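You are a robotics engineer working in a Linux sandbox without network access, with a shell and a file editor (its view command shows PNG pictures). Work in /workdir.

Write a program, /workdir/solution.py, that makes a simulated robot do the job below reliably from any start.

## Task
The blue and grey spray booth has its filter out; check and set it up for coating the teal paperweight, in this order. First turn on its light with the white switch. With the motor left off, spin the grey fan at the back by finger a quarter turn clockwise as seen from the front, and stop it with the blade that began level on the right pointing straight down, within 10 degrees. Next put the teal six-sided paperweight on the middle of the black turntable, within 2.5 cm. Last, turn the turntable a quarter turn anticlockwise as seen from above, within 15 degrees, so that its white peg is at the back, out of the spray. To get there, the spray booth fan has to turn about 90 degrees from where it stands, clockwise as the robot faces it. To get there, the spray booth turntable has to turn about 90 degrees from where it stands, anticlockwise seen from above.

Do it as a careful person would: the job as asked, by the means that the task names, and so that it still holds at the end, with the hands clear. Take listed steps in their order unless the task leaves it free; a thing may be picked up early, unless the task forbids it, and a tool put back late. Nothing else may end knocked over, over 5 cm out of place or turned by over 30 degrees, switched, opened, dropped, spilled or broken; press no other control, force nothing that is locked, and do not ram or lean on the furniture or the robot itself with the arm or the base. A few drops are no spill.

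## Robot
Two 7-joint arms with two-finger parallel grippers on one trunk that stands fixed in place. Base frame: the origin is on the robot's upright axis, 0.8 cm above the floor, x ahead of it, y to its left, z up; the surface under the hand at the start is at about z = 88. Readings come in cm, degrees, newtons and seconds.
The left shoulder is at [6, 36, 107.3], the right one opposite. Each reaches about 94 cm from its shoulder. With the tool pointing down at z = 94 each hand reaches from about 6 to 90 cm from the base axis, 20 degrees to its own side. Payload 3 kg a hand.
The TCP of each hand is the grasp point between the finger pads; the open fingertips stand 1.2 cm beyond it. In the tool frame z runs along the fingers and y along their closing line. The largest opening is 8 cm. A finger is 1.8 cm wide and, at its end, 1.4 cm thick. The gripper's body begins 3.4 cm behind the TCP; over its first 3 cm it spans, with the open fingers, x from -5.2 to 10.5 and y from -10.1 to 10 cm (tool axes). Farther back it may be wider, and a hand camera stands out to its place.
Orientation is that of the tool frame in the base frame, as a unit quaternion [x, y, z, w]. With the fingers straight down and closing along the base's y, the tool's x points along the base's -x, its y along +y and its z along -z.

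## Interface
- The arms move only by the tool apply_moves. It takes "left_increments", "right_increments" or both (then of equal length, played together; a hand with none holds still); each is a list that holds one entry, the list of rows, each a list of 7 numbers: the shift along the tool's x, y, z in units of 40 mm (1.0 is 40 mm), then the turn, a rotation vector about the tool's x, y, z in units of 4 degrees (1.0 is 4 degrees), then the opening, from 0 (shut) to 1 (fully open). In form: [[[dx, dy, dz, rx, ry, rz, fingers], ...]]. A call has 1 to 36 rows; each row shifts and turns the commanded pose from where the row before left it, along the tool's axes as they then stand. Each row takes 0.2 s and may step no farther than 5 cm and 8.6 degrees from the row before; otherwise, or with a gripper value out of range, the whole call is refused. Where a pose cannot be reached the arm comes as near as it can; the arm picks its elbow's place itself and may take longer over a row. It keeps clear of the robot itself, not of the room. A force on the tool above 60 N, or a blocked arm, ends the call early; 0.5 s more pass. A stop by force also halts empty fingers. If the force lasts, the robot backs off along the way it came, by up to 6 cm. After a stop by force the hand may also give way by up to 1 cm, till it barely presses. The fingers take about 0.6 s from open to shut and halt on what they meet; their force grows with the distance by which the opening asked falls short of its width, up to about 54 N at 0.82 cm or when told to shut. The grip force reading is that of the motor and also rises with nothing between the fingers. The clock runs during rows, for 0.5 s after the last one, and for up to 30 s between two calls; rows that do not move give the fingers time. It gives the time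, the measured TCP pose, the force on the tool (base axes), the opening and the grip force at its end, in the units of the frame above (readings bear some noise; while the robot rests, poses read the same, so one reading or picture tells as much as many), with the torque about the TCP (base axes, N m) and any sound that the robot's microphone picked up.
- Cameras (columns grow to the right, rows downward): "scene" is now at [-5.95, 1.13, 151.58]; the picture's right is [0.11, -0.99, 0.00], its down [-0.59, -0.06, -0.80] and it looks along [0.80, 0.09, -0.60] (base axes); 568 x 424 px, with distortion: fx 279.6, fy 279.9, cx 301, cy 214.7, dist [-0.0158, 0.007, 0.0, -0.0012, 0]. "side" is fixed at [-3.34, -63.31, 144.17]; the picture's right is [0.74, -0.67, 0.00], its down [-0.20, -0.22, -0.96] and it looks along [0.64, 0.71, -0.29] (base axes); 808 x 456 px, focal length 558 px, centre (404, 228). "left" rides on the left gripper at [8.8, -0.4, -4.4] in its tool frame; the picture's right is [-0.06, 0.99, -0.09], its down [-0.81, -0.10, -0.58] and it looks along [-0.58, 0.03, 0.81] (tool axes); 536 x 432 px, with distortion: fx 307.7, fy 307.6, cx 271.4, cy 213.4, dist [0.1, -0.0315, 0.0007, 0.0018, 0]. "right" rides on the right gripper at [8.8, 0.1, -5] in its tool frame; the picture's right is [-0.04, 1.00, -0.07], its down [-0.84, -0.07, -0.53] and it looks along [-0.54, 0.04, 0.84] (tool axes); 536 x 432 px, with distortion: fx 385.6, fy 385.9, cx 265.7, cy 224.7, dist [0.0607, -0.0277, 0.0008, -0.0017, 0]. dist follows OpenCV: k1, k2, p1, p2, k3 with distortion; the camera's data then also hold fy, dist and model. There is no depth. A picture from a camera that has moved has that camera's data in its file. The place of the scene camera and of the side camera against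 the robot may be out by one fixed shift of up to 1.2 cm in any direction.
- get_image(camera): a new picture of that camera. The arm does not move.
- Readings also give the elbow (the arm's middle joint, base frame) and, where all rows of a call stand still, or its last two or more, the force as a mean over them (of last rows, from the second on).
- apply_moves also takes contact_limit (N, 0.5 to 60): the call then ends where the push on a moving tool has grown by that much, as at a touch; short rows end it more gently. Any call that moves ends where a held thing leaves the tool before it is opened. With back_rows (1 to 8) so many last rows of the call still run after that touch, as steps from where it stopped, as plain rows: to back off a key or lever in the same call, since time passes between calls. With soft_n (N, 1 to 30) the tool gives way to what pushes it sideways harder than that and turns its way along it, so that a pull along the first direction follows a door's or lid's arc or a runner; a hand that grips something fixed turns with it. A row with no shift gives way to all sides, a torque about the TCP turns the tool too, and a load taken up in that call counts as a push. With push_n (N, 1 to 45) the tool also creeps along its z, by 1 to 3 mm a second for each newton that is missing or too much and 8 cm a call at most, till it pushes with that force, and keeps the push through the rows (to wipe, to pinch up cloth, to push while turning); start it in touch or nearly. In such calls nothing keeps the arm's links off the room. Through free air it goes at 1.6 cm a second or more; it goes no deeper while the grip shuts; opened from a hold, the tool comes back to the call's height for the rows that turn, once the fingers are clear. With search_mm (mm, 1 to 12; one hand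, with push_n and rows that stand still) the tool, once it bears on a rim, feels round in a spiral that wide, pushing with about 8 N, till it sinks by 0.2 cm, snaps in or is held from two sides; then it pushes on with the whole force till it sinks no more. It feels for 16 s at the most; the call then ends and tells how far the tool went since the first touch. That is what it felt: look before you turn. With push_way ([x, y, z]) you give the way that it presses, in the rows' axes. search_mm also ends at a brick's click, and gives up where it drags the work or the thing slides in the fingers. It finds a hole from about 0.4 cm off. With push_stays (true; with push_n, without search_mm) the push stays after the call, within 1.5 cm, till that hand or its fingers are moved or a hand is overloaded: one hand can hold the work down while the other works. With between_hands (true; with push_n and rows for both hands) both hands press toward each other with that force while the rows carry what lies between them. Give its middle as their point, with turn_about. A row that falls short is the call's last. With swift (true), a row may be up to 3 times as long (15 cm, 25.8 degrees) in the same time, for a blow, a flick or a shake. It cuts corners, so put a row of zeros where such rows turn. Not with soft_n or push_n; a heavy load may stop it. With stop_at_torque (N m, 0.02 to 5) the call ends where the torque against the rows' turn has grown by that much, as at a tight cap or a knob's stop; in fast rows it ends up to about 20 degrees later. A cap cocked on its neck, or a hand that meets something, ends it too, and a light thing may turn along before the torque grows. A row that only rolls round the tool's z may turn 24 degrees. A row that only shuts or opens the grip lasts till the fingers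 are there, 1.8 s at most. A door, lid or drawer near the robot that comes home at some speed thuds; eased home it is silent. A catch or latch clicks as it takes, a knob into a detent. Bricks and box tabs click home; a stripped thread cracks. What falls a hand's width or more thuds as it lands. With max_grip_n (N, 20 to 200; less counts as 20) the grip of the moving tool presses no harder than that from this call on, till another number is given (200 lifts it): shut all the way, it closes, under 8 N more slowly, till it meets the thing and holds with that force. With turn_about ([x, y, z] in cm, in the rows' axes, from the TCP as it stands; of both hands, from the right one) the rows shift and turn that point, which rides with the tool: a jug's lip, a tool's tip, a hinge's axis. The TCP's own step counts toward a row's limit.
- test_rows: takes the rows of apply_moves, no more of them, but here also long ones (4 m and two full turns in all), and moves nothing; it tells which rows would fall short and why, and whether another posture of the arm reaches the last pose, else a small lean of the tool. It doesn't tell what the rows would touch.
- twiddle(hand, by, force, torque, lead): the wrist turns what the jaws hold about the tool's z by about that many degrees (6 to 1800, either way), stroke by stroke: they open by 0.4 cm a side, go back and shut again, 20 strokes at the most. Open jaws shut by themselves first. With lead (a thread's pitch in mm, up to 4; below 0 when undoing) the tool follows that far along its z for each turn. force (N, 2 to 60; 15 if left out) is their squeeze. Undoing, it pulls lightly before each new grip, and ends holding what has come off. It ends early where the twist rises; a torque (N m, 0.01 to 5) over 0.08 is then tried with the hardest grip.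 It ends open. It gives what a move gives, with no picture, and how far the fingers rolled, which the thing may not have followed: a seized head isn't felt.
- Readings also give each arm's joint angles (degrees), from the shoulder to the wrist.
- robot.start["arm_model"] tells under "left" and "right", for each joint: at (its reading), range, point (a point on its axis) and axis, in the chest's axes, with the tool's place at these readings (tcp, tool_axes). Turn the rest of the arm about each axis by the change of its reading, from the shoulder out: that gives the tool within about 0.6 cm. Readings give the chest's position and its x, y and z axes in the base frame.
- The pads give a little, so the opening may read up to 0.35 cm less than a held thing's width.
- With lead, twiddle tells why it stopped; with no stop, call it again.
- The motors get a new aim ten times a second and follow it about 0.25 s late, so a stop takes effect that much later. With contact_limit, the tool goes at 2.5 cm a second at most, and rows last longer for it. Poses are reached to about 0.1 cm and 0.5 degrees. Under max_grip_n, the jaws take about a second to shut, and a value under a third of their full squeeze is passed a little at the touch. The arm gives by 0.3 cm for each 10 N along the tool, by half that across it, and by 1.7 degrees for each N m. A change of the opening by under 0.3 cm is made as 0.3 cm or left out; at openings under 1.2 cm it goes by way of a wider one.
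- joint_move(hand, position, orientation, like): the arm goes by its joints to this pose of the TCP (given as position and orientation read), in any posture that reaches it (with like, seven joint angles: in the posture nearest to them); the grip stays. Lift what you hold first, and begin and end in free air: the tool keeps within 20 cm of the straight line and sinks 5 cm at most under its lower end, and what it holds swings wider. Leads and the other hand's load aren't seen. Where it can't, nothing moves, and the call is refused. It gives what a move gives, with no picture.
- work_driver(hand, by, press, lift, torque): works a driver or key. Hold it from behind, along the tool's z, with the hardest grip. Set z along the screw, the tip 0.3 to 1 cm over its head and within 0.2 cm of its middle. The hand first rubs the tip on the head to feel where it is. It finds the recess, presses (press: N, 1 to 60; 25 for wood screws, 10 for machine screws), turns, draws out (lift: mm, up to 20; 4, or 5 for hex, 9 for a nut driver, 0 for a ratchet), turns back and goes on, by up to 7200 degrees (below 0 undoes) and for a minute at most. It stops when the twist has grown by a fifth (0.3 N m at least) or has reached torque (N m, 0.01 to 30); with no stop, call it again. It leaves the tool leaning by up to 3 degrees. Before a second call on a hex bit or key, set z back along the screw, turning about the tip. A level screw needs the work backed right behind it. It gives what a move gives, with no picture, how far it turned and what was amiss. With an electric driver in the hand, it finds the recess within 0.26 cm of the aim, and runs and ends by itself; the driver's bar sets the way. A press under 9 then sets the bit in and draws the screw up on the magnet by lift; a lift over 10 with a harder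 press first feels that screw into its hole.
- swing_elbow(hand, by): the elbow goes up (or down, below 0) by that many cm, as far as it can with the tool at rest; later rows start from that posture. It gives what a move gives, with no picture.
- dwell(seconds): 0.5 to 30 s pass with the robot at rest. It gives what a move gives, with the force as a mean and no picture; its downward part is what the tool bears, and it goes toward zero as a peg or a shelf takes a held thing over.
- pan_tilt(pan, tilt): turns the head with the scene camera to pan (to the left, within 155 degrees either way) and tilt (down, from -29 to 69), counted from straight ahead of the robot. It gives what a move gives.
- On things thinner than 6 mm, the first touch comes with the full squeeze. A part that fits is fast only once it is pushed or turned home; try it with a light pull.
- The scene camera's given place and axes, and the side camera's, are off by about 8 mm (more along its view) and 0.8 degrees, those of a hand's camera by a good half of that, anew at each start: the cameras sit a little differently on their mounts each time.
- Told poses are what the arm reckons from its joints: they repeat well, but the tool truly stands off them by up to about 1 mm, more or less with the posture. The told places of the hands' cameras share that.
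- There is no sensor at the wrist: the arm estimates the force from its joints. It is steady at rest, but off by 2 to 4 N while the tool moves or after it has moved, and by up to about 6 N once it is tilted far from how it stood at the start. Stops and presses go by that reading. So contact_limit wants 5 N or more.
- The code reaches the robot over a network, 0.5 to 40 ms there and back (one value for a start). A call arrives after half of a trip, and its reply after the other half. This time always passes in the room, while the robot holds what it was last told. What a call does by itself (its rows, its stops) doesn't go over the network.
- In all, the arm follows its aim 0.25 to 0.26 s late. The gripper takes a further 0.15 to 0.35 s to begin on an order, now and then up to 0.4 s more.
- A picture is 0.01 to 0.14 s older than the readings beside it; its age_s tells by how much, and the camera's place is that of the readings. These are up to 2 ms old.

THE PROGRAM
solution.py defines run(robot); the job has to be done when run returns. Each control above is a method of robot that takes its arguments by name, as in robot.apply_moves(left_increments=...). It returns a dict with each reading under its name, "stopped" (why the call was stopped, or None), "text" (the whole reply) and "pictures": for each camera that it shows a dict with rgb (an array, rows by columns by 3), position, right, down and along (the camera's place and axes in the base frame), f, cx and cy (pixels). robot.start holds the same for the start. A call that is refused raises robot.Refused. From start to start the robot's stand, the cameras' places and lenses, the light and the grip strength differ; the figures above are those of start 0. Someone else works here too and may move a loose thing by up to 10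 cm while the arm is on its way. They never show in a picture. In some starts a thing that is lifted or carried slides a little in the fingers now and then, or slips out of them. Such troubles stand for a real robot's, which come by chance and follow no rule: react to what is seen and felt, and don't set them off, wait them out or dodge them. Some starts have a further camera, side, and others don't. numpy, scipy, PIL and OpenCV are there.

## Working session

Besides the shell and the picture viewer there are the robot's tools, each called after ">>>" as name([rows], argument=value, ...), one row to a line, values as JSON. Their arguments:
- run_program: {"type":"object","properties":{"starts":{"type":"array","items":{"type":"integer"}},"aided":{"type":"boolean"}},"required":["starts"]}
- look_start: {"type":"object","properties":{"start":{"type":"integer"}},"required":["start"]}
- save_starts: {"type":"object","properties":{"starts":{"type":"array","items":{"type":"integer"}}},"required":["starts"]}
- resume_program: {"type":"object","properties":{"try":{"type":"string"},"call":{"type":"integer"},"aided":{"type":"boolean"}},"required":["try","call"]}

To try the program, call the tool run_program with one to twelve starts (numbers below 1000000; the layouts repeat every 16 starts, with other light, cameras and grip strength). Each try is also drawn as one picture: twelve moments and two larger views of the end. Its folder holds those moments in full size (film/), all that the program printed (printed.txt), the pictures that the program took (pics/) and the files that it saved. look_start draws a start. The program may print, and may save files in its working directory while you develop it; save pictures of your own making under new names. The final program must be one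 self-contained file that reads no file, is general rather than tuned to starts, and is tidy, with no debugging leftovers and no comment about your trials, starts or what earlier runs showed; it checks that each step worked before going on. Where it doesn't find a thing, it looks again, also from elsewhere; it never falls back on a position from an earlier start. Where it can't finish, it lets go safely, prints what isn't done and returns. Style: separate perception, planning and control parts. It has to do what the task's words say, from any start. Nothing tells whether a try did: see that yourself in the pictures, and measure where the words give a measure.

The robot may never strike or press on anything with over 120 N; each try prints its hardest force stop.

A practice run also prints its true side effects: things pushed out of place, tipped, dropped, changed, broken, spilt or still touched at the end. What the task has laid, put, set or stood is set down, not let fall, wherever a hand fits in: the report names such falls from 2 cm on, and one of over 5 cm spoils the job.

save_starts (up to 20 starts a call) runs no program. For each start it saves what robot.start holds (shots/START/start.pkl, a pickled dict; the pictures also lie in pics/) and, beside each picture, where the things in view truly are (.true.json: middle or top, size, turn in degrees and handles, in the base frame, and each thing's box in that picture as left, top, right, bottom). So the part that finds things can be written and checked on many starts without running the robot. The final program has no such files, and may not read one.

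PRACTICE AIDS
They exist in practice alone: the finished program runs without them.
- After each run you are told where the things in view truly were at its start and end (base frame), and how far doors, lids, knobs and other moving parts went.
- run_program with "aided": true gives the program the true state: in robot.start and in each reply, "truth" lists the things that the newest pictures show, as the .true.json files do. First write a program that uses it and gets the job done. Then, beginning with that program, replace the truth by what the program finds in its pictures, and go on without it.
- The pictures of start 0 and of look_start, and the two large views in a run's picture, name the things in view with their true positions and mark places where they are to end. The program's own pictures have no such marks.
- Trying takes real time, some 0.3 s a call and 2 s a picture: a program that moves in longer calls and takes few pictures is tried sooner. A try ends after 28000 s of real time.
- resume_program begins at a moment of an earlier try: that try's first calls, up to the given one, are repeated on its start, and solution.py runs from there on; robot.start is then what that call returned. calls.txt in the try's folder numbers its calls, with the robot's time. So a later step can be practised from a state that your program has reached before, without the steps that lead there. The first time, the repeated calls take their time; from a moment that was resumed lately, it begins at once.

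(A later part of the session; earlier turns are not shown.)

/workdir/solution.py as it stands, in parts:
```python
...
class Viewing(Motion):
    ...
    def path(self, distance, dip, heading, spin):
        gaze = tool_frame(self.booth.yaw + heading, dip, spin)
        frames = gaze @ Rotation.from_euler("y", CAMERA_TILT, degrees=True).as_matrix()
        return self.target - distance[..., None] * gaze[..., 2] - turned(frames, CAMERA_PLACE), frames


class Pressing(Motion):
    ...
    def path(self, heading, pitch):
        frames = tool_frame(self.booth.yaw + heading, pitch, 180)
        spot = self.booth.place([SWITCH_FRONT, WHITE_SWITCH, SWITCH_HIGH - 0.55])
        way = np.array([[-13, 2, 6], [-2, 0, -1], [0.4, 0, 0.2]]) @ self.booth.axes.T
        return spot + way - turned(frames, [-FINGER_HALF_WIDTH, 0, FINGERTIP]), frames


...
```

>>> run_program(starts=[2012,2013,2014,2016,2018,2019,2020,2021,2023,2024,2025,2027])

```text
start 2012: the program ran to its end; ended at 187 s after 94 calls; force stops 0; side effects: none; picture: runs/023_start2012/film.png
truly, at the start (base frame, cm): spray booth light switch middle [58.9, -26.0, 139.7], turned to -0.0 degrees (shut 0.0, open 24.0); spray booth fan middle [93.3, -10.6, 119.3], turned to 0.0 degrees (shut 0.0, open 360.0); dull resin paperweight middle [43.6, -3.9, 100.4], turned 83.0 degrees; top of the spray booth turntable top [68.9, -7.8, 100.5], turned -97.0 degrees; spray booth turntable middle [68.9, -8.0, 100.0], turned to 0.0 degrees (shut 0.0, open 360.0); spray booth fan switch middle [59.5, -20.7, 139.7], turned to -0.0 degrees (shut 0.0, open 24.0); can of gold spray paint button middle [51.8, 27.8, 117.8], slid to -0.0 (shut 0.0, open 0.3)
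truly, at the end (base frame, cm): spray booth light switch middle [58.9, -26.0, 139.9], turned to 24.0 degrees (shut 0.0, open 24.0); spray booth fan middle [93.3, -10.6, 119.3], turned to 90.0 degrees (shut 0.0, open 360.0); dull resin paperweight middle [69.0, -7.8, 103.1], turned -149.0 degrees; top of the spray booth turntable top [68.9, -7.8, 100.5], turned -8.0 degrees; spray booth turntable middle [69.0, -7.9, 100.0], turned to 88.4 degrees (shut 0.0, open 360.0); spray booth fan switch middle [59.5, -20.7, 139.7], turned to -0.0 degrees (shut 0.0, open 24.0); can of gold spray paint button middle [51.8, 27.8, 117.8], slid to -0.0 (shut 0.0, open 0.3)
truly, parts that move: spray booth light switch turns from 0 (shut) to 24 (open) degrees: -0 at the start, -0 to 24 on the way, 24 at the end; spray booth fan turns from 0 (shut) to 360 (open) degrees: 0 at the start, 0 to 90 on the way, 90 at the end; spray booth turntable turns from 0 (shut) to 360 (open) degrees: 0 at the start, -0.3 to 88.4 on the way, 88.4 at the end; spray booth fan switch turns from 0 (shut) to 24 (open) degrees: -0 at the start, -0 to -0 on the way, -0 at the end; can of gold spray paint button slides from 0 (shut) to 3 (open) mm: -0 at the start, -0 to -0 on the way, -0 at the end; can of clear sealer button slides from 0 (shut) to 3 (open) mm: -0 at the start, -0 to -0 on the way, -0 at the end; machine counter acrylics drawer slides from 0 (shut) to 427 (open) mm: 0 at the start, 0 to 0 on the way, 0 at the end

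start 2013: the program ran to its end; ended at 187 s after 101 calls; force stops 0; side effects: none; picture: runs/023_start2013/film.png
truly, at the start (base frame, cm): spray booth light switch middle [53.6, -27.4, 122.4], turned to -0.0 degrees (shut 0.0, open 24.0); spray booth fan middle [83.3, -13.3, 104.4], turned to -0.0 degrees (shut 0.0, open 360.0); dull resin paperweight middle [39.7, -8.3, 87.8], turned 85.0 degrees; top of the spray booth turntable top [61.9, -11.3, 87.9], turned -95.0 degrees; spray booth turntable middle [61.9, -11.4, 87.4], turned to 0.0 degrees (shut 0.0, open 360.0); spray booth fan switch middle [54.0, -22.7, 122.4], turned to -0.0 degrees (shut 0.0, open 24.0); can of gold spray paint button middle [45.0, 20.3, 103.1], slid to -0.0 (shut 0.0, open 0.3); can of clear sealer button middle [60.3, 19.2, 103.1], slid to -0.0 (shut 0.0, open 0.3)
truly, at the end (base frame, cm): spray booth light switch middle [53.6, -27.4, 122.6], turned to 24.0 degrees (shut 0.0, open 24.0); spray booth fan middle [83.3, -13.3, 104.4], turned to 87.4 degrees (shut 0.0, open 360.0); dull resin paperweight middle [61.9, -11.2, 90.2], turned -148.0 degrees; top of the spray booth turntable top [61.9, -11.3, 87.9], turned -6.0 degrees; spray booth turntable middle [62.0, -11.3, 87.4], turned to 89.6 degrees (shut 0.0, open 360.0); spray booth fan switch middle [54.0, -22.7, 122.4], turned to -0.0 degrees (shut 0.0, open 24.0)
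truly, parts that move: spray booth light switch turns from 0 (shut) to 24 (open) degrees: -0 at the start, -0 to 24 on the way, 24 at the end; spray booth fan turns from 0 (shut) to 360 (open) degrees: -0 at the start, -0 to 87.4 on the way, 87.4 at the end; spray booth turntable turns from 0 (shut) to 360 (open) degrees: 0 at the start, -1.3 to 89.6 on the way, 89.6 at the end; spray booth fan switch turns from 0 (shut) to 24 (open) degrees: -0 at the start, -0 to -0 on the way, -0 at the end; can of gold spray paint button slides from 0 (shut) to 3 (open) mm: -0 at the start, -0 to -0 on the way, -0 at the end; can of clear sealer button slides from 0 (shut) to 3 (open) mm: -0 at the start, -0 to -0 on the way, -0 at the end; machine counter acrylics drawer slides from 0 (shut) to 373 (open) mm: 0 at the start, 0 to 0 on the way, 0 at the end; mug press clamp slides from 0 (shut) to 19 (open) mm: -0 at the start, -0 to -0 on the way, -0 at the end

start 2014: the program ran to its end; ended at 210 s after 106 calls; force stops 0; side effects: none; picture: runs/023_start2014/film.png
truly, at the start (base frame, cm): spray booth light switch middle [66.5, -32.3, 122.7], turned to -0.0 degrees (shut 0.0, open 24.0); spray booth fan middle [93.6, -13.9, 104.6], turned to -0.0 degrees (shut 0.0, open 360.0); dull resin paperweight middle [50.0, -15.7, 87.7], turned 94.0 degrees; top of the spray booth turntable top [72.3, -15.2, 87.9], turned -86.0 degrees; spray booth turntable middle [72.3, -15.3, 87.5], turned to 0.0 degrees (shut 0.0, open 360.0); spray booth fan switch middle [66.2, -27.7, 122.7], turned to -0.0 degrees (shut 0.0, open 24.0); can of gold spray paint button middle [50.5, 13.2, 103.3], slid to -0.0 (shut 0.0, open 0.3)
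truly, at the end (base frame, cm): spray booth light switch middle [66.5, -32.3, 122.9], turned to 24.0 degrees (shut 0.0, open 24.0); spray booth fan middle [93.6, -13.9, 104.6], turned to 90.1 degrees (shut 0.0, open 360.0); dull resin paperweight middle [72.3, -15.4, 90.1], turned -142.0 degrees; top of the spray booth turntable top [72.3, -15.2, 87.9], turned 2.0 degrees; spray booth turntable middle [72.4, -15.2, 87.5], turned to 88.7 degrees (shut 0.0, open 360.0)
truly, parts that move: spray booth light switch turns from 0 (shut) to 24 (open) degrees: -0 at the start, -0 to 24 on the way, 24 at the end; spray booth fan turns from 0 (shut) to 360 (open) degrees: -0 at the start, -0 to 90.1 on the way, 90.1 at the end; spray booth turntable turns from 0 (shut) to 360 (open) degrees: 0 at the start, 0 to 88.8 on the way, 88.7 at the end; spray booth fan switch turns from 0 (shut) to 24 (open) degrees: -0 at the start, -0 to -0 on the way, -0 at the end; can of gold spray paint button slides from 0 (shut) to 3 (open) mm: -0 at the start, -0 to -0 on the way, -0 at the end; can of clear sealer button slides from 0 (shut) to 3 (open) mm: -0 at the start, -0 to -0 on the way, -0 at the end; mug press power switch turns from 0 (shut) to 24 (open) degrees: -0 at the start, -0 to -0 on the way, -0 at the end; machine counter acrylics drawer slides from 0 (shut) to 371 (open) mm: 0 at the start, 0 to 0 on the way, 0 at the end

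start 2016: the program ran to its end; ended at 190 s after 96 calls; force stops 0; side effects: none; picture: runs/023_start2016/film.png
truly, at the start (base frame, cm): spray booth light switch middle [58.5, -17.6, 126.3], turned to -0.0 degrees (shut 0.0, open 24.0); spray booth fan middle [87.6, 0.6, 107.6], turned to -0.0 degrees (shut 0.0, open 360.0); dull resin paperweight middle [41.9, 0.5, 90.4], turned 91.0 degrees; top of the spray booth turntable top [65.2, 0.1, 90.5], turned -89.0 degrees; spray booth turntable middle [65.2, 0.0, 90.0], turned to 0.0 degrees (shut 0.0, open 360.0); spray booth fan switch middle [58.4, -12.7, 126.3], turned to -0.0 degrees (shut 0.0, open 24.0); can of gold spray paint button middle [43.5, 31.0, 106.3], slid to -0.0 (shut 0.0, open 0.3)
truly, at the end (base frame, cm): spray booth light switch middle [58.5, -17.6, 126.4], turned to 24.0 degrees (shut 0.0, open 24.0); spray booth fan middle [87.6, 0.6, 107.6], turned to 88.9 degrees (shut 0.0, open 360.0); dull resin paperweight middle [65.3, -0.1, 92.8], turned -142.0 degrees; top of the spray booth turntable top [65.2, 0.1, 90.5], turned 0.0 degrees; spray booth turntable middle [65.3, 0.1, 90.0], turned to 88.9 degrees (shut 0.0, open 360.0); can of gold spray paint button middle [43.5, 31.0, 106.3], slid to -0.0 (shut 0.0, open 0.3)
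truly, parts that move: spray booth light switch turns from 0 (shut) to 24 (open) degrees: -0 at the start, -0 to 24 on the way, 24 at the end; spray booth fan turns from 0 (shut) to 360 (open) degrees: -0 at the start, -0 to 88.9 on the way, 88.9 at the end; spray booth turntable turns from 0 (shut) to 360 (open) degrees: 0 at the start, -0.6 to 88.9 on the way, 88.9 at the end; spray booth fan switch turns from 0 (shut) to 24 (open) degrees: -0 at the start, -0 to -0 on the way, -0 at the end; can of gold spray paint button slides from 0 (shut) to 3 (open) mm: -0 at the start, -0 to -0 on the way, -0 at the end; can of clear sealer button slides from 0 (shut) to 3 (open) mm: -0 at the start, -0 to -0 on the way, -0 at the end; machine counter acrylics drawer slides from 0 (shut) to 389 (open) mm: 0 at the start, 0 to 0 on the way, 0 at the end; mug press clamp slides from 0 (shut) to 20 (open) mm: -0 at the start, -0 to -0 on the way, -0 at the end

start 2018: the program ran to its end; ended at 180 s after 94 calls; force stops 0; side effects: none; picture: runs/023_start2018/film.png
truly, at the start (base frame, cm): spray booth light switch middle [51.5, -21.6, 131.7], turned to -0.0 degrees (shut 0.0, open 24.0); spray booth fan middle [82.8, -3.2, 112.4], turned to -0.0 degrees (shut 0.0, open 360.0); dull resin paperweight middle [34.5, -2.0, 94.7], turned 90.0 degrees; top of the spray booth turntable top [59.1, -3.1, 94.7], turned -90.0 degrees; spray booth turntable middle [59.1, -3.2, 94.2], turned to 0.0 degrees (shut 0.0, open 360.0); spray booth fan switch middle [51.5, -16.5, 131.7], turned to -0.0 degrees (shut 0.0, open 24.0); can of gold spray paint button middle [38.5, 27.8, 111.0], slid to -0.0 (shut 0.0, open 0.3); can of clear sealer button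 middle [54.4, 30.5, 111.0], slid to -0.0 (shut 0.0, open 0.3)
truly, at the end (base frame, cm): spray booth light switch middle [51.5, -21.6, 131.8], turned to 24.0 degrees (shut 0.0, open 24.0); spray booth fan middle [82.8, -3.3, 112.5], turned to 88.7 degrees (shut 0.0, open 360.0); dull resin paperweight middle [59.1, -3.0, 97.3], turned -144.0 degrees; top of the spray booth turntable top [59.1, -3.1, 94.7], turned -1.0 degrees; spray booth turntable middle [59.2, -3.1, 94.2], turned to 88.8 degrees (shut 0.0, open 360.0); spray booth fan switch middle [51.5, -16.5, 131.7], turned to -0.0 degrees (shut 0.0, open 24.0); can of gold spray paint button middle [38.5, 27.8, 111.0], slid to -0.0 (shut 0.0, open 0.3)
truly, parts that move: spray booth light switch turns from 0 (shut) to 24 (open) degrees: -0 at the start, -0 to 24 on the way, 24 at the end; spray booth fan turns from 0 (shut) to 360 (open) degrees: -0 at the start, -0 to 88.7 on the way, 88.7 at the end; spray booth turntable turns from 0 (shut) to 360 (open) degrees: 0 at the start, -1.3 to 88.8 on the way, 88.8 at the end; spray booth fan switch turns from 0 (shut) to 24 (open) degrees: -0 at the start, -0 to -0 on the way, -0 at the end; can of gold spray paint button slides from 0 (shut) to 3 (open) mm: -0 at the start, -0 to -0 on the way, -0 at the end; can of clear sealer button slides from 0 (shut) to 3 (open) mm: -0 at the start, -0 to -0 on the way, -0 at the end; machine counter acrylics drawer slides from 0 (shut) to 411 (open) mm: 0 at the start, 0 to 0 on the way, 0 at the end; machine counter clay drawer slides from 0 (shut) to 411 (open) mm: 0 at the start, 0 to 0 on the way, 0 at the end

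start 2019: the program ran to its end; ended at 184 s after 92 calls; force stops 0; side effects: none; picture: runs/023_start2019/film.png
truly, at the start (base frame, cm): spray booth light switch middle [60.2, -29.6, 119.2], turned to -0.0 degrees (shut 0.0, open 24.0); spray booth fan middle [88.0, -11.4, 101.7], turned to 0.0 degrees (shut 0.0, open 360.0); dull resin paperweight middle [43.7, -12.4, 85.5], turned 93.0 degrees; top of the spray booth turntable top [66.3, -12.4, 85.6], turned -87.0 degrees; spray booth turntable middle [66.3, -12.5, 85.2], turned to 0.0 degrees (shut 0.0, open 360.0); spray booth fan switch middle [60.0, -24.9, 119.2], turned to -0.0 degrees (shut 0.0, open 24.0)
truly, at the end (base frame, cm): spray booth light switch middle [60.2, -29.6, 119.3], turned to 24.0 degrees (shut 0.0, open 24.0); spray booth fan middle [88.0, -11.4, 101.7], turned to 90.7 degrees (shut 0.0, open 360.0); dull resin paperweight middle [66.3, -12.4, 87.8], turned -139.0 degrees; top of the spray booth turntable top [66.3, -12.4, 85.6], turned 2.0 degrees; spray booth turntable middle [66.4, -12.4, 85.2], turned to 89.3 degrees (shut 0.0, open 360.0)
truly, parts that move: spray booth light switch turns from 0 (shut) to 24 (open) degrees: -0 at the start, -0 to 24 on the way, 24 at the end; spray booth fan turns from 0 (shut) to 360 (open) degrees: 0 at the start, 0 to 90.7 on the way, 90.7 at the end; spray booth turntable turns from 0 (shut) to 360 (open) degrees: 0 at the start, 0 to 89.3 on the way, 89.3 at the end; spray booth fan switch turns from 0 (shut) to 24 (open) degrees: -0 at the start, -0 to -0 on the way, -0 at the end; can of gold spray paint button slides from 0 (shut) to 3 (open) mm: -0 at the start, -0 to -0 on the way, -0 at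 the end; can of clear sealer button slides from 0 (shut) to 3 (open) mm: -0 at the start, -0 to -0 on the way, -0 at the end; mug press clamp slides from 0 (shut) to 19 (open) mm: -0 at the start, -0 to -0 on the way, -0 at the end; machine counter acrylics drawer slides from 0 (shut) to 377 (open) mm: 0 at the start, 0 to 0 on the way, 0 at the end

start 2020: the program ran to its end; ended at 191 s after 100 calls; force stops 0; side effects: none; picture: runs/023_start2020/film.png
truly, at the start (base frame, cm): spray booth light switch middle [55.8, -36.6, 131.7], turned to -0.0 degrees (shut 0.0, open 24.0); spray booth fan middle [88.3, -20.1, 112.4], turned to -0.0 degrees (shut 0.0, open 360.0); dull resin paperweight middle [39.9, -15.9, 94.5], turned 86.0 degrees; top of the spray booth turntable top [64.6, -18.6, 94.6], turned -94.0 degrees; spray booth turntable middle [64.6, -18.7, 94.1], turned to 0.0 degrees (shut 0.0, open 360.0); spray booth fan switch middle [56.1, -31.5, 131.7], turned to -0.0 degrees (shut 0.0, open 24.0); can of gold spray paint button middle [44.1, 15.9, 110.9], slid to -0.0 (shut 0.0, open 0.3); can of clear sealer button middle [62.6, 12.2, 110.9], slid to -0.0 (shut 0.0, open 0.3)
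truly, at the end (base frame, cm): spray booth light switch middle [55.8, -36.6, 131.8], turned to 24.0 degrees (shut 0.0, open 24.0); spray booth fan middle [88.3, -20.1, 112.4], turned to 88.4 degrees (shut 0.0, open 360.0); dull resin paperweight middle [64.6, -18.6, 97.0], turned -151.0 degrees; top of the spray booth turntable top [64.6, -18.6, 94.6], turned -8.0 degrees; spray booth turntable middle [64.7, -18.6, 94.1], turned to 85.8 degrees (shut 0.0, open 360.0); spray booth fan switch middle [56.1, -31.5, 131.7], turned to -0.0 degrees (shut 0.0, open 24.0)
truly, parts that move: spray booth light switch turns from 0 (shut) to 24 (open) degrees: -0 at the start, -0 to 24 on the way, 24 at the end; spray booth fan turns from 0 (shut) to 360 (open) degrees: -0 at the start, -0 to 88.4 on the way, 88.4 at the end; spray booth turntable turns from 0 (shut) to 360 (open) degrees: 0 at the start, -0.4 to 85.8 on the way, 85.8 at the end; spray booth fan switch turns from 0 (shut) to 24 (open) degrees: -0 at the start, -0 to -0 on the way, -0 at the end; can of gold spray paint button slides from 0 (shut) to 3 (open) mm: -0 at the start, -0 to -0 on the way, -0 at the end; can of clear sealer button slides from 0 (shut) to 3 (open) mm: -0 at the start, -0 to -0 on the way, -0 at the end; mug press clamp slides from 0 (shut) to 21 (open) mm: -0 at the start, -0 to -0 on the way, -0 at the end; machine counter acrylics drawer slides from 0 (shut) to 413 (open) mm: 0 at the start, 0 to 0 on the way, 0 at the end

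start 2021: the program ran to its end; ended at 224 s after 112 calls; force stops 0; side effects: none; picture: runs/023_start2021/film.png
truly, at the start (base frame, cm): spray booth light switch middle [64.8, -31.2, 135.2], turned to -0.0 degrees (shut 0.0, open 24.0); spray booth fan middle [95.2, -10.8, 115.5], turned to -0.0 degrees (shut 0.0, open 360.0); dull resin paperweight middle [46.5, -12.5, 97.1], turned 93.0 degrees; top of the spray booth turntable top [71.4, -12.1, 97.3], turned -87.0 degrees; spray booth turntable middle [71.4, -12.3, 96.8], turned to 0.0 degrees (shut 0.0, open 360.0); can of gold spray paint button middle [47.3, 19.1, 114.0], slid to -0.0 (shut 0.0, open 0.3); spray booth fan switch middle [64.5, -26.0, 135.2], turned to -0.0 degrees (shut 0.0, open 24.0)
truly, at the end (base frame, cm): spray booth light switch middle [64.8, -31.2, 135.3], turned to 24.0 degrees (shut 0.0, open 24.0); spray booth fan middle [95.2, -10.8, 115.5], turned to 89.1 degrees (shut 0.0, open 360.0); dull resin paperweight middle [71.5, -12.0, 99.7], turned -140.0 degrees; top of the spray booth turntable top [71.4, -12.1, 97.3], turned 2.0 degrees; spray booth turntable middle [71.5, -12.1, 96.8], turned to 89.2 degrees (shut 0.0, open 360.0); spray booth fan switch middle [64.5, -26.0, 135.2], turned to -0.0 degrees (shut 0.0, open 24.0); can of gold spray paint button middle [47.3, 19.1, 114.0], slid to -0.0 (shut 0.0, open 0.3)
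truly, parts that move: spray booth light switch turns from 0 (shut) to 24 (open) degrees: -0 at the start, -0 to 24 on the way, 24 at the end; spray booth fan turns from 0 (shut) to 360 (open) degrees: -0 at the start, -0 to 94.8 on the way, 89.1 at the end; spray booth turntable turns from 0 (shut) to 360 (open) degrees: 0 at the start, -0.4 to 89.2 on the way, 89.2 at the end; can of gold spray paint button slides from 0 (shut) to 3 (open) mm: -0 at the start, -0 to -0 on the way, -0 at the end; spray booth fan switch turns from 0 (shut) to 24 (open) degrees: -0 at the start, -0 to -0 on the way, -0 at the end; can of clear sealer button slides from 0 (shut) to 3 (open) mm: -0 at the start, -0 to -0 on the way, -0 at the end; machine counter acrylics drawer slides from 0 (shut) to 414 (open) mm: 0 at the start, 0 to 0 on the way, 0 at the end

start 2023: the program ran to its end; ended at 184 s after 92 calls; force stops 0; side effects: none; picture: runs/023_start2023/film.png
truly, at the start (base frame, cm): spray booth light switch middle [56.3, -15.7, 120.2], turned to -0.0 degrees (shut 0.0, open 24.0); spray booth fan middle [85.5, 5.6, 102.7], turned to -0.0 degrees (shut 0.0, open 360.0); dull resin paperweight middle [37.4, 2.1, 86.3], turned 95.0 degrees; top of the spray booth turntable top [62.0, 3.4, 86.5], turned -85.0 degrees; spray booth turntable middle [62.0, 3.3, 86.1], turned to 0.0 degrees (shut 0.0, open 360.0); spray booth fan switch middle [55.8, -10.6, 120.2], turned to -0.0 degrees (shut 0.0, open 24.0)
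truly, at the end (base frame, cm): spray booth light switch middle [56.3, -15.7, 120.3], turned to 24.0 degrees (shut 0.0, open 24.0); spray booth fan middle [85.5, 5.6, 102.7], turned to 90.8 degrees (shut 0.0, open 360.0); dull resin paperweight middle [62.0, 3.4, 88.6], turned -137.0 degrees; top of the spray booth turntable top [62.0, 3.4, 86.5], turned 6.0 degrees; spray booth turntable middle [62.1, 3.4, 86.1], turned to 90.3 degrees (shut 0.0, open 360.0)
truly, parts that move: spray booth light switch turns from 0 (shut) to 24 (open) degrees: -0 at the start, -0 to 24 on the way, 24 at the end; spray booth fan turns from 0 (shut) to 360 (open) degrees: -0 at the start, -0 to 90.8 on the way, 90.8 at the end; spray booth turntable turns from 0 (shut) to 360 (open) degrees: 0 at the start, 0 to 90.4 on the way, 90.3 at the end; spray booth fan switch turns from 0 (shut) to 24 (open) degrees: -0 at the start, -0 to -0 on the way, -0 at the end; can of gold spray paint button slides from 0 (shut) to 3 (open) mm: -0 at the start, -0 to -0 on the way, -0 at the end; can of clear sealer button slides from 0 (shut) to 3 (open) mm: -0 at the start, -0 to -0 on the way, -0 at the end; machine counter acrylics drawer slides from 0 (shut) to 410 (open) mm: 0 at the start, 0 to 0 on the way, 0 at the end; machine counter clay drawer slides from 0 (shut) to 410 (open) mm: 0 at the start, 0 to 0 on the way, 0 at the end

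start 2024: the program ran to its end; ended at 212 s after 112 calls; force stops 0; side effects: none; picture: runs/023_start2024/film.png
truly, at the start (base frame, cm): spray booth light switch middle [56.5, -27.2, 137.1], turned to -0.0 degrees (shut 0.0, open 24.0); spray booth fan middle [87.2, -6.6, 117.0], turned to -0.0 degrees (shut 0.0, open 360.0); dull resin paperweight middle [38.0, -8.4, 98.5], turned 93.0 degrees; top of the spray booth turntable top [63.1, -8.0, 98.6], turned -87.0 degrees; spray booth turntable middle [63.1, -8.1, 98.1], turned to 0.0 degrees (shut 0.0, open 360.0); spray booth fan switch middle [56.2, -22.0, 137.1], turned to -0.0 degrees (shut 0.0, open 24.0); can of gold spray paint button middle [39.1, 22.4, 115.5], slid to -0.0 (shut 0.0, open 0.3)
truly, at the end (base frame, cm): spray booth light switch middle [56.5, -27.2, 137.2], turned to 24.0 degrees (shut 0.0, open 24.0); spray booth fan middle [87.2, -6.6, 117.0], turned to 90.5 degrees (shut 0.0, open 360.0); dull resin paperweight middle [63.2, -7.9, 101.2], turned -142.0 degrees; top of the spray booth turntable top [63.1, -8.0, 98.6], turned 2.0 degrees; spray booth turntable middle [63.2, -8.0, 98.1], turned to 89.0 degrees (shut 0.0, open 360.0); spray booth fan switch middle [56.2, -22.0, 137.1], turned to -0.0 degrees (shut 0.0, open 24.0); can of gold spray paint button middle [39.1, 22.4, 115.5], slid to -0.0 (shut 0.0, open 0.3)
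truly, parts that move: spray booth light switch turns from 0 (shut) to 24 (open) degrees: -0 at the start, -0 to 24 on the way, 24 at the end; spray booth fan turns from 0 (shut) to 360 (open) degrees: -0 at the start, -0 to 90.5 on the way, 90.5 at the end; spray booth turntable turns from 0 (shut) to 360 (open) degrees: 0 at the start, -0.5 to 89 on the way, 89 at the end; spray booth fan switch turns from 0 (shut) to 24 (open) degrees: -0 at the start, -0 to -0 on the way, -0 at the end; can of gold spray paint button slides from 0 (shut) to 3 (open) mm: -0 at the start, -0 to -0 on the way, -0 at the end; can of clear sealer button slides from 0 (shut) to 3 (open) mm: -0 at the start, -0 to -0 on the way, -0 at the end; mug press clamp slides from 0 (shut) to 21 (open) mm: -0 at the start, -0 to -0 on the way, -0 at the end; machine counter acrylics drawer slides from 0 (shut) to 419 (open) mm: 0 at the start, 0 to 0 on the way, 0 at the end

start 2025: the program ran to its end; ended at 173 s after 90 calls; force stops 0; side effects: none; picture: runs/023_start2025/film.png
truly, at the start (base frame, cm): spray booth light switch middle [59.1, -30.9, 128.1], turned to -0.0 degrees (shut 0.0, open 24.0); spray booth fan middle [89.5, -15.5, 109.4], turned to 0.0 degrees (shut 0.0, open 360.0); dull resin paperweight middle [44.2, -11.4, 92.2], turned 86.0 degrees; top of the spray booth turntable top [67.3, -14.0, 92.1], turned -94.0 degrees; spray booth turntable middle [67.3, -14.1, 91.7], turned to 0.0 degrees (shut 0.0, open 360.0); spray booth fan switch middle [59.4, -26.1, 128.1], turned to -0.0 degrees (shut 0.0, open 24.0); can of gold spray paint button middle [49.4, 18.1, 108.0], slid to -0.0 (shut 0.0, open 0.3)
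truly, at the end (base frame, cm): spray booth light switch middle [59.1, -30.9, 128.2], turned to 24.0 degrees (shut 0.0, open 24.0); spray booth fan middle [89.5, -15.5, 109.4], turned to 91.8 degrees (shut 0.0, open 360.0); dull resin paperweight middle [67.4, -14.1, 94.6], turned -150.0 degrees; top of the spray booth turntable top [67.3, -14.0, 92.1], turned -6.0 degrees; spray booth turntable middle [67.4, -14.0, 91.7], turned to 87.9 degrees (shut 0.0, open 360.0); spray booth fan switch middle [59.4, -26.1, 128.1], turned to -0.0 degrees (shut 0.0, open 24.0)
truly, parts that move: spray booth light switch turns from 0 (shut) to 24 (open) degrees: -0 at the start, -0 to 24 on the way, 24 at the end; spray booth fan turns from 0 (shut) to 360 (open) degrees: 0 at the start, 0 to 91.8 on the way, 91.8 at the end; spray booth turntable turns from 0 (shut) to 360 (open) degrees: 0 at the start, 0 to 87.9 on the way, 87.9 at the end; spray booth fan switch turns from 0 (shut) to 24 (open) degrees: -0 at the start, -0 to -0 on the way, -0 at the end; can of gold spray paint button slides from 0 (shut) to 3 (open) mm: -0 at the start, -0 to -0 on the way, -0 at the end; can of clear sealer button slides from 0 (shut) to 3 (open) mm: -0 at the start, -0 to -0 on the way, -0 at the end; machine counter acrylics drawer slides from 0 (shut) to 387 (open) mm: 0 at the start, 0 to 0 on the way, 0 at the end; mug press clamp slides from 0 (shut) to 20 (open) mm: -0 at the start, -0 to -0 on the way, -0 at the end

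start 2027: the program ran to its end; ended at 180 s after 94 calls; force stops 0; side effects: none; picture: runs/023_start2027/film.png
truly, at the start (base frame, cm): spray booth light switch middle [62.6, -14.6, 119.0], turned to -0.0 degrees (shut 0.0, open 24.0); spray booth fan middle [90.9, 4.9, 101.4], turned to 0.0 degrees (shut 0.0, open 360.0); dull resin paperweight middle [45.1, 2.8, 85.0], turned 94.0 degrees; top of the spray booth turntable top [68.5, 3.3, 85.2], turned -86.0 degrees; spray booth turntable middle [68.5, 3.2, 84.7], turned to 0.0 degrees (shut 0.0, open 360.0); spray booth fan switch middle [62.2, -9.8, 119.0], turned to -0.0 degrees (shut 0.0, open 24.0); can of gold spray paint button middle [46.9, 33.0, 100.1], slid to -0.0 (shut 0.0, open 0.3); can of clear sealer button middle [56.8, 36.9, 100.1], slid to -0.0 (shut 0.0, open 0.3)
truly, at the end (base frame, cm): spray booth light switch middle [62.6, -14.6, 119.1], turned to 23.9 degrees (shut 0.0, open 24.0); spray booth fan middle [90.9, 4.9, 101.4], turned to 90.5 degrees (shut 0.0, open 360.0); dull resin paperweight middle [68.6, 3.2, 87.3], turned 176.0 degrees; top of the spray booth turntable top [68.5, 3.3, 85.2], turned 3.0 degrees; spray booth turntable middle [68.6, 3.4, 84.7], turned to 89.3 degrees (shut 0.0, open 360.0)
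truly, parts that move: spray booth light switch turns from 0 (shut) to 24 (open) degrees: -0 at the start, -0 to 24 on the way, 23.9 at the end; spray booth fan turns from 0 (shut) to 360 (open) degrees: 0 at the start, 0 to 90.5 on the way, 90.5 at the end; spray booth turntable turns from 0 (shut) to 360 (open) degrees: 0 at the start, 0 to 89.4 on the way, 89.3 at the end; spray booth fan switch turns from 0 (shut) to 24 (open) degrees: -0 at the start, -0 to -0 on the way, -0 at the end; can of gold spray paint button slides from 0 (shut) to 3 (open) mm: -0 at the start, -0 to -0 on the way, -0 at the end; can of clear sealer button slides from 0 (shut) to 3 (open) mm: -0 at the start, -0 to -0 on the way, -0 at the end; machine counter acrylics drawer slides from 0 (shut) to 390 (open) mm: 0 at the start, 0 to 0 on the way, 0 at the end; machine counter clay drawer slides from 0 (shut) to 390 (open) mm: 0 at the start, 0 to 0 on the way, 0 at the end
```

```bash
cd /workdir && for d in runs/023_*; do echo -n "$d: "; awk '{printf "%s", ($4=="get_image"?"P":($4=="joint_move"?"j":"m"))}' $d/calls.txt; echo; cat $d/printed.txt; done; python - <<'E'
from PIL import Image, ImageDraw
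import glob,os
W,H=200,161
im=Image.new('RGB',(W*8,H*6))
for r,s in enumerate((2014,2021,2024)):
    fs=sorted(glob.glob(f'runs/023_start{s}/pics/*_right.png')+glob.glob(f'runs/023_start{s}/pics/*_left.png'))[-16:]
    for i,f in enumerate(fs):
        p=Image.open(f).convert('RGB').resize((W,H))
        ImageDraw.Draw(p).text((4,4),f'{s} '+os.path.basename(f),fill=(255,0,255))
        im.paste(p,((i%8)*W,(2*r+i//8)*H))
im.save('/tmp/m023.png')
E
cmp solution.py runs/023_start2012/solution.py && echo final-is-tested
```

```text
runs/023_start2012: PPPmjjjmjjjPjjjjjjjPjjjjPjjPmmmPmmmPPjjjjjjPmmmmmPjmmmmmPPjjjjjPPjmPmPmmmmmmmmPPmjmmmmPPjjjjjj
runs/023_start2013: PPPmjjmjjjPjjjjjjjjjPjjjjPjjPmmmPPjjjjjjjPmmmmmPjmmmmmPPjjjjjPPjmPmPmPmjmPmPmmmmmmmmPPmjmmmmPPjjjjjjj
runs/023_start2014: PPPmjjmjjPjjjjjjjjPjjjjPjjPmmmPmmmPPjjjjjPmmmmmPjmmmmmPPjjjjjPPjmPmPmmmmmmmPmjmPmPmmmmmmmmPPmjmmmmPPjjjjjj
runs/023_start2016: PPPmjjmjjjPjjjjjjjjjPjjjPjjjPmmmPPjjjjjPmmmmmPjmmmmmPPjjjjPPjmPmPmmmmmmmmPPmjmmmmPPjmmmmPPjjjjjj
runs/023_start2018: PPPmjjmjjjPjjjjjjjjjjPjjjPjjPmmmPPjjjjjjjPmmmmmPjmmmmmPPjjjjjPPjjmPmPmmmmmmmmPPmjmmmmPPjjjjjjj
runs/023_start2019: PPPmjjmjjjPjjjjjjjjPjjjjPjjjPmmmPPjjjjjjPmmmmmPjmmmmmPPjjjjjPPjjmPmPmmmmmmmmPPmjmmmmPPjjjjjj
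runs/023_start2020: PPPmjjmjjjPjjjjjjjjjPjjjjPjjPmmmPPjjjjjPmmmmmPjjmmmmmPPjjjjjjPPjmPmPmPmjmPmPmmmmmmmmPPmjmmmmPPjjjjjj
runs/023_start2021: PPPmjjjmjjPjjjjjjjjPjjjjPjjjPmmmPPjjjjjPmmmmmPjmmmmmPjmmmmmPPjjjjjPPjjmPmPmmmmmmPmjmPmPmmmmmmmmPPmjmmmmPPjjjjjjj
runs/023_start2023: PPPmjjmjjjPjjjjjjjjjPjjjPjjjPmmmPPjjjjjjPmmmmmPjmmmmmPPjjjjjPPjjmPmPmmmmmmmmPPmjmmmmPPjjjjjj
runs/023_start2024: PPPmjjmjjjPjjjjjjjjjPjjjjPjjPmmmPmmmPPjjjjjPmmmmmPjmmmmmPPjjjjjPPjjmPmPmmmmmmmPmjmPmPmmmmmmmmPPmjmmmmPPjjjPjjjjj
runs/023_start2025: PPPmjmjjPjjjjjjjjjPjjjjPjjjPmmmPPjjjjjPmmmmmPjmmmmmPPjjjjjPPjjmPmPmmmmmmmmPPmjmmmmPPjjjjjj
runs/023_start2027: PPPmjjmjjjPjjjjjjjPjjjPjjjPmmmPPjjjjjjPmmmmmPjjjjjmmmmmPPjjjjjPPjjmPmPmmmmmmmmPPmjmmmmPPjjjjjj
final-is-tested
```

View /tmp/m023.png

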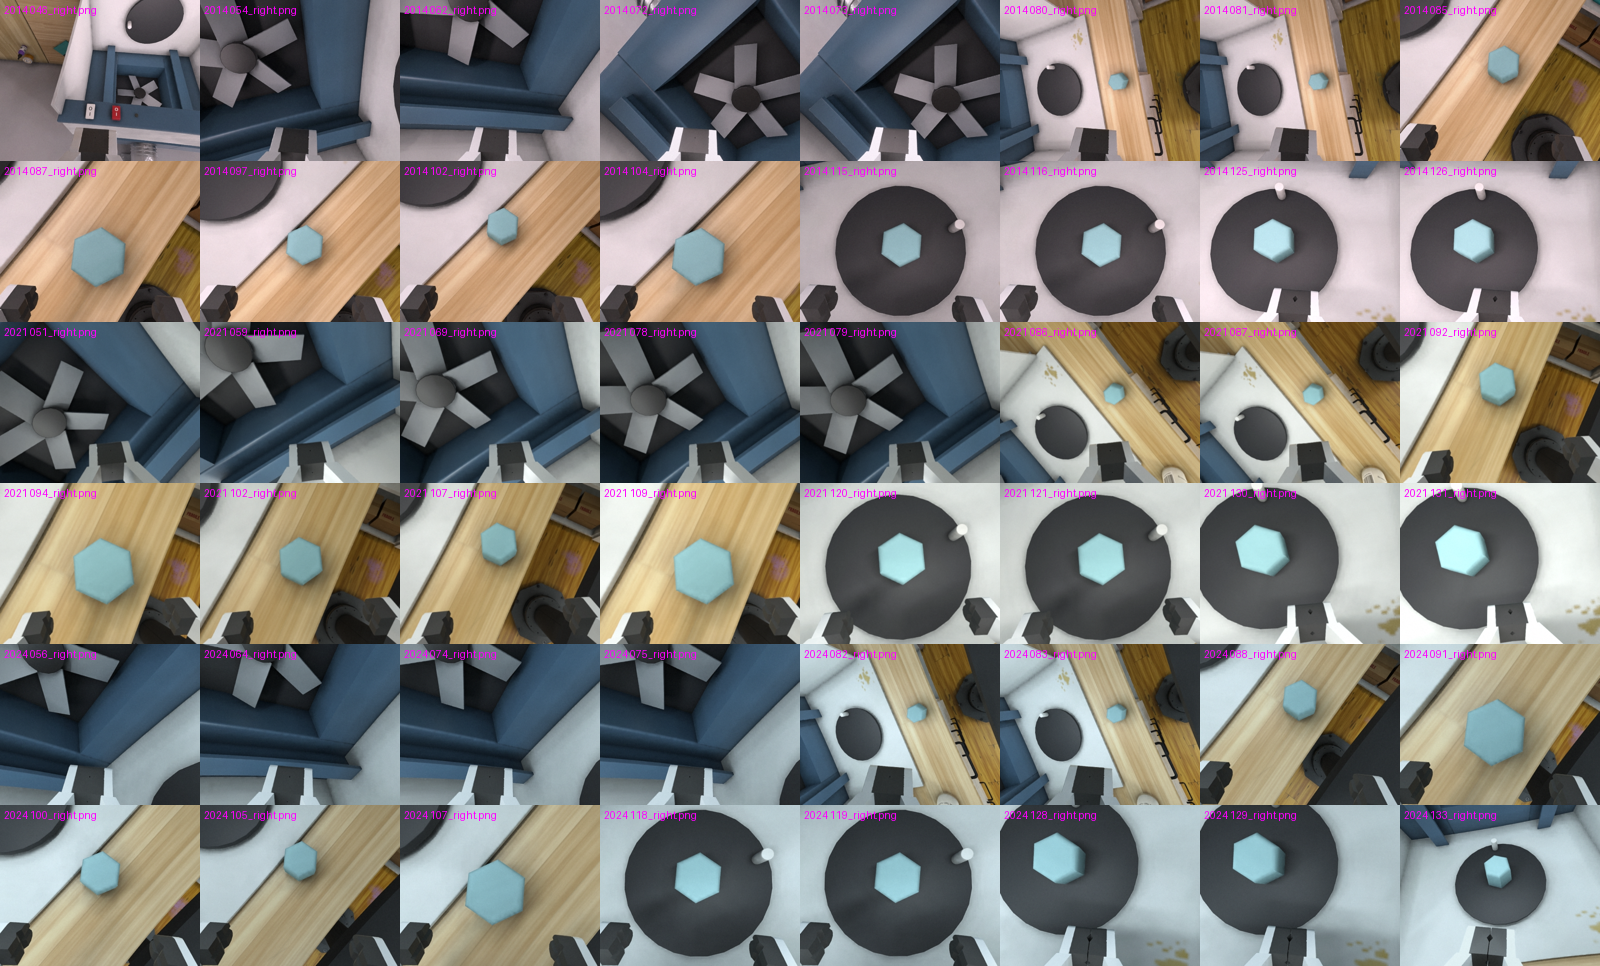

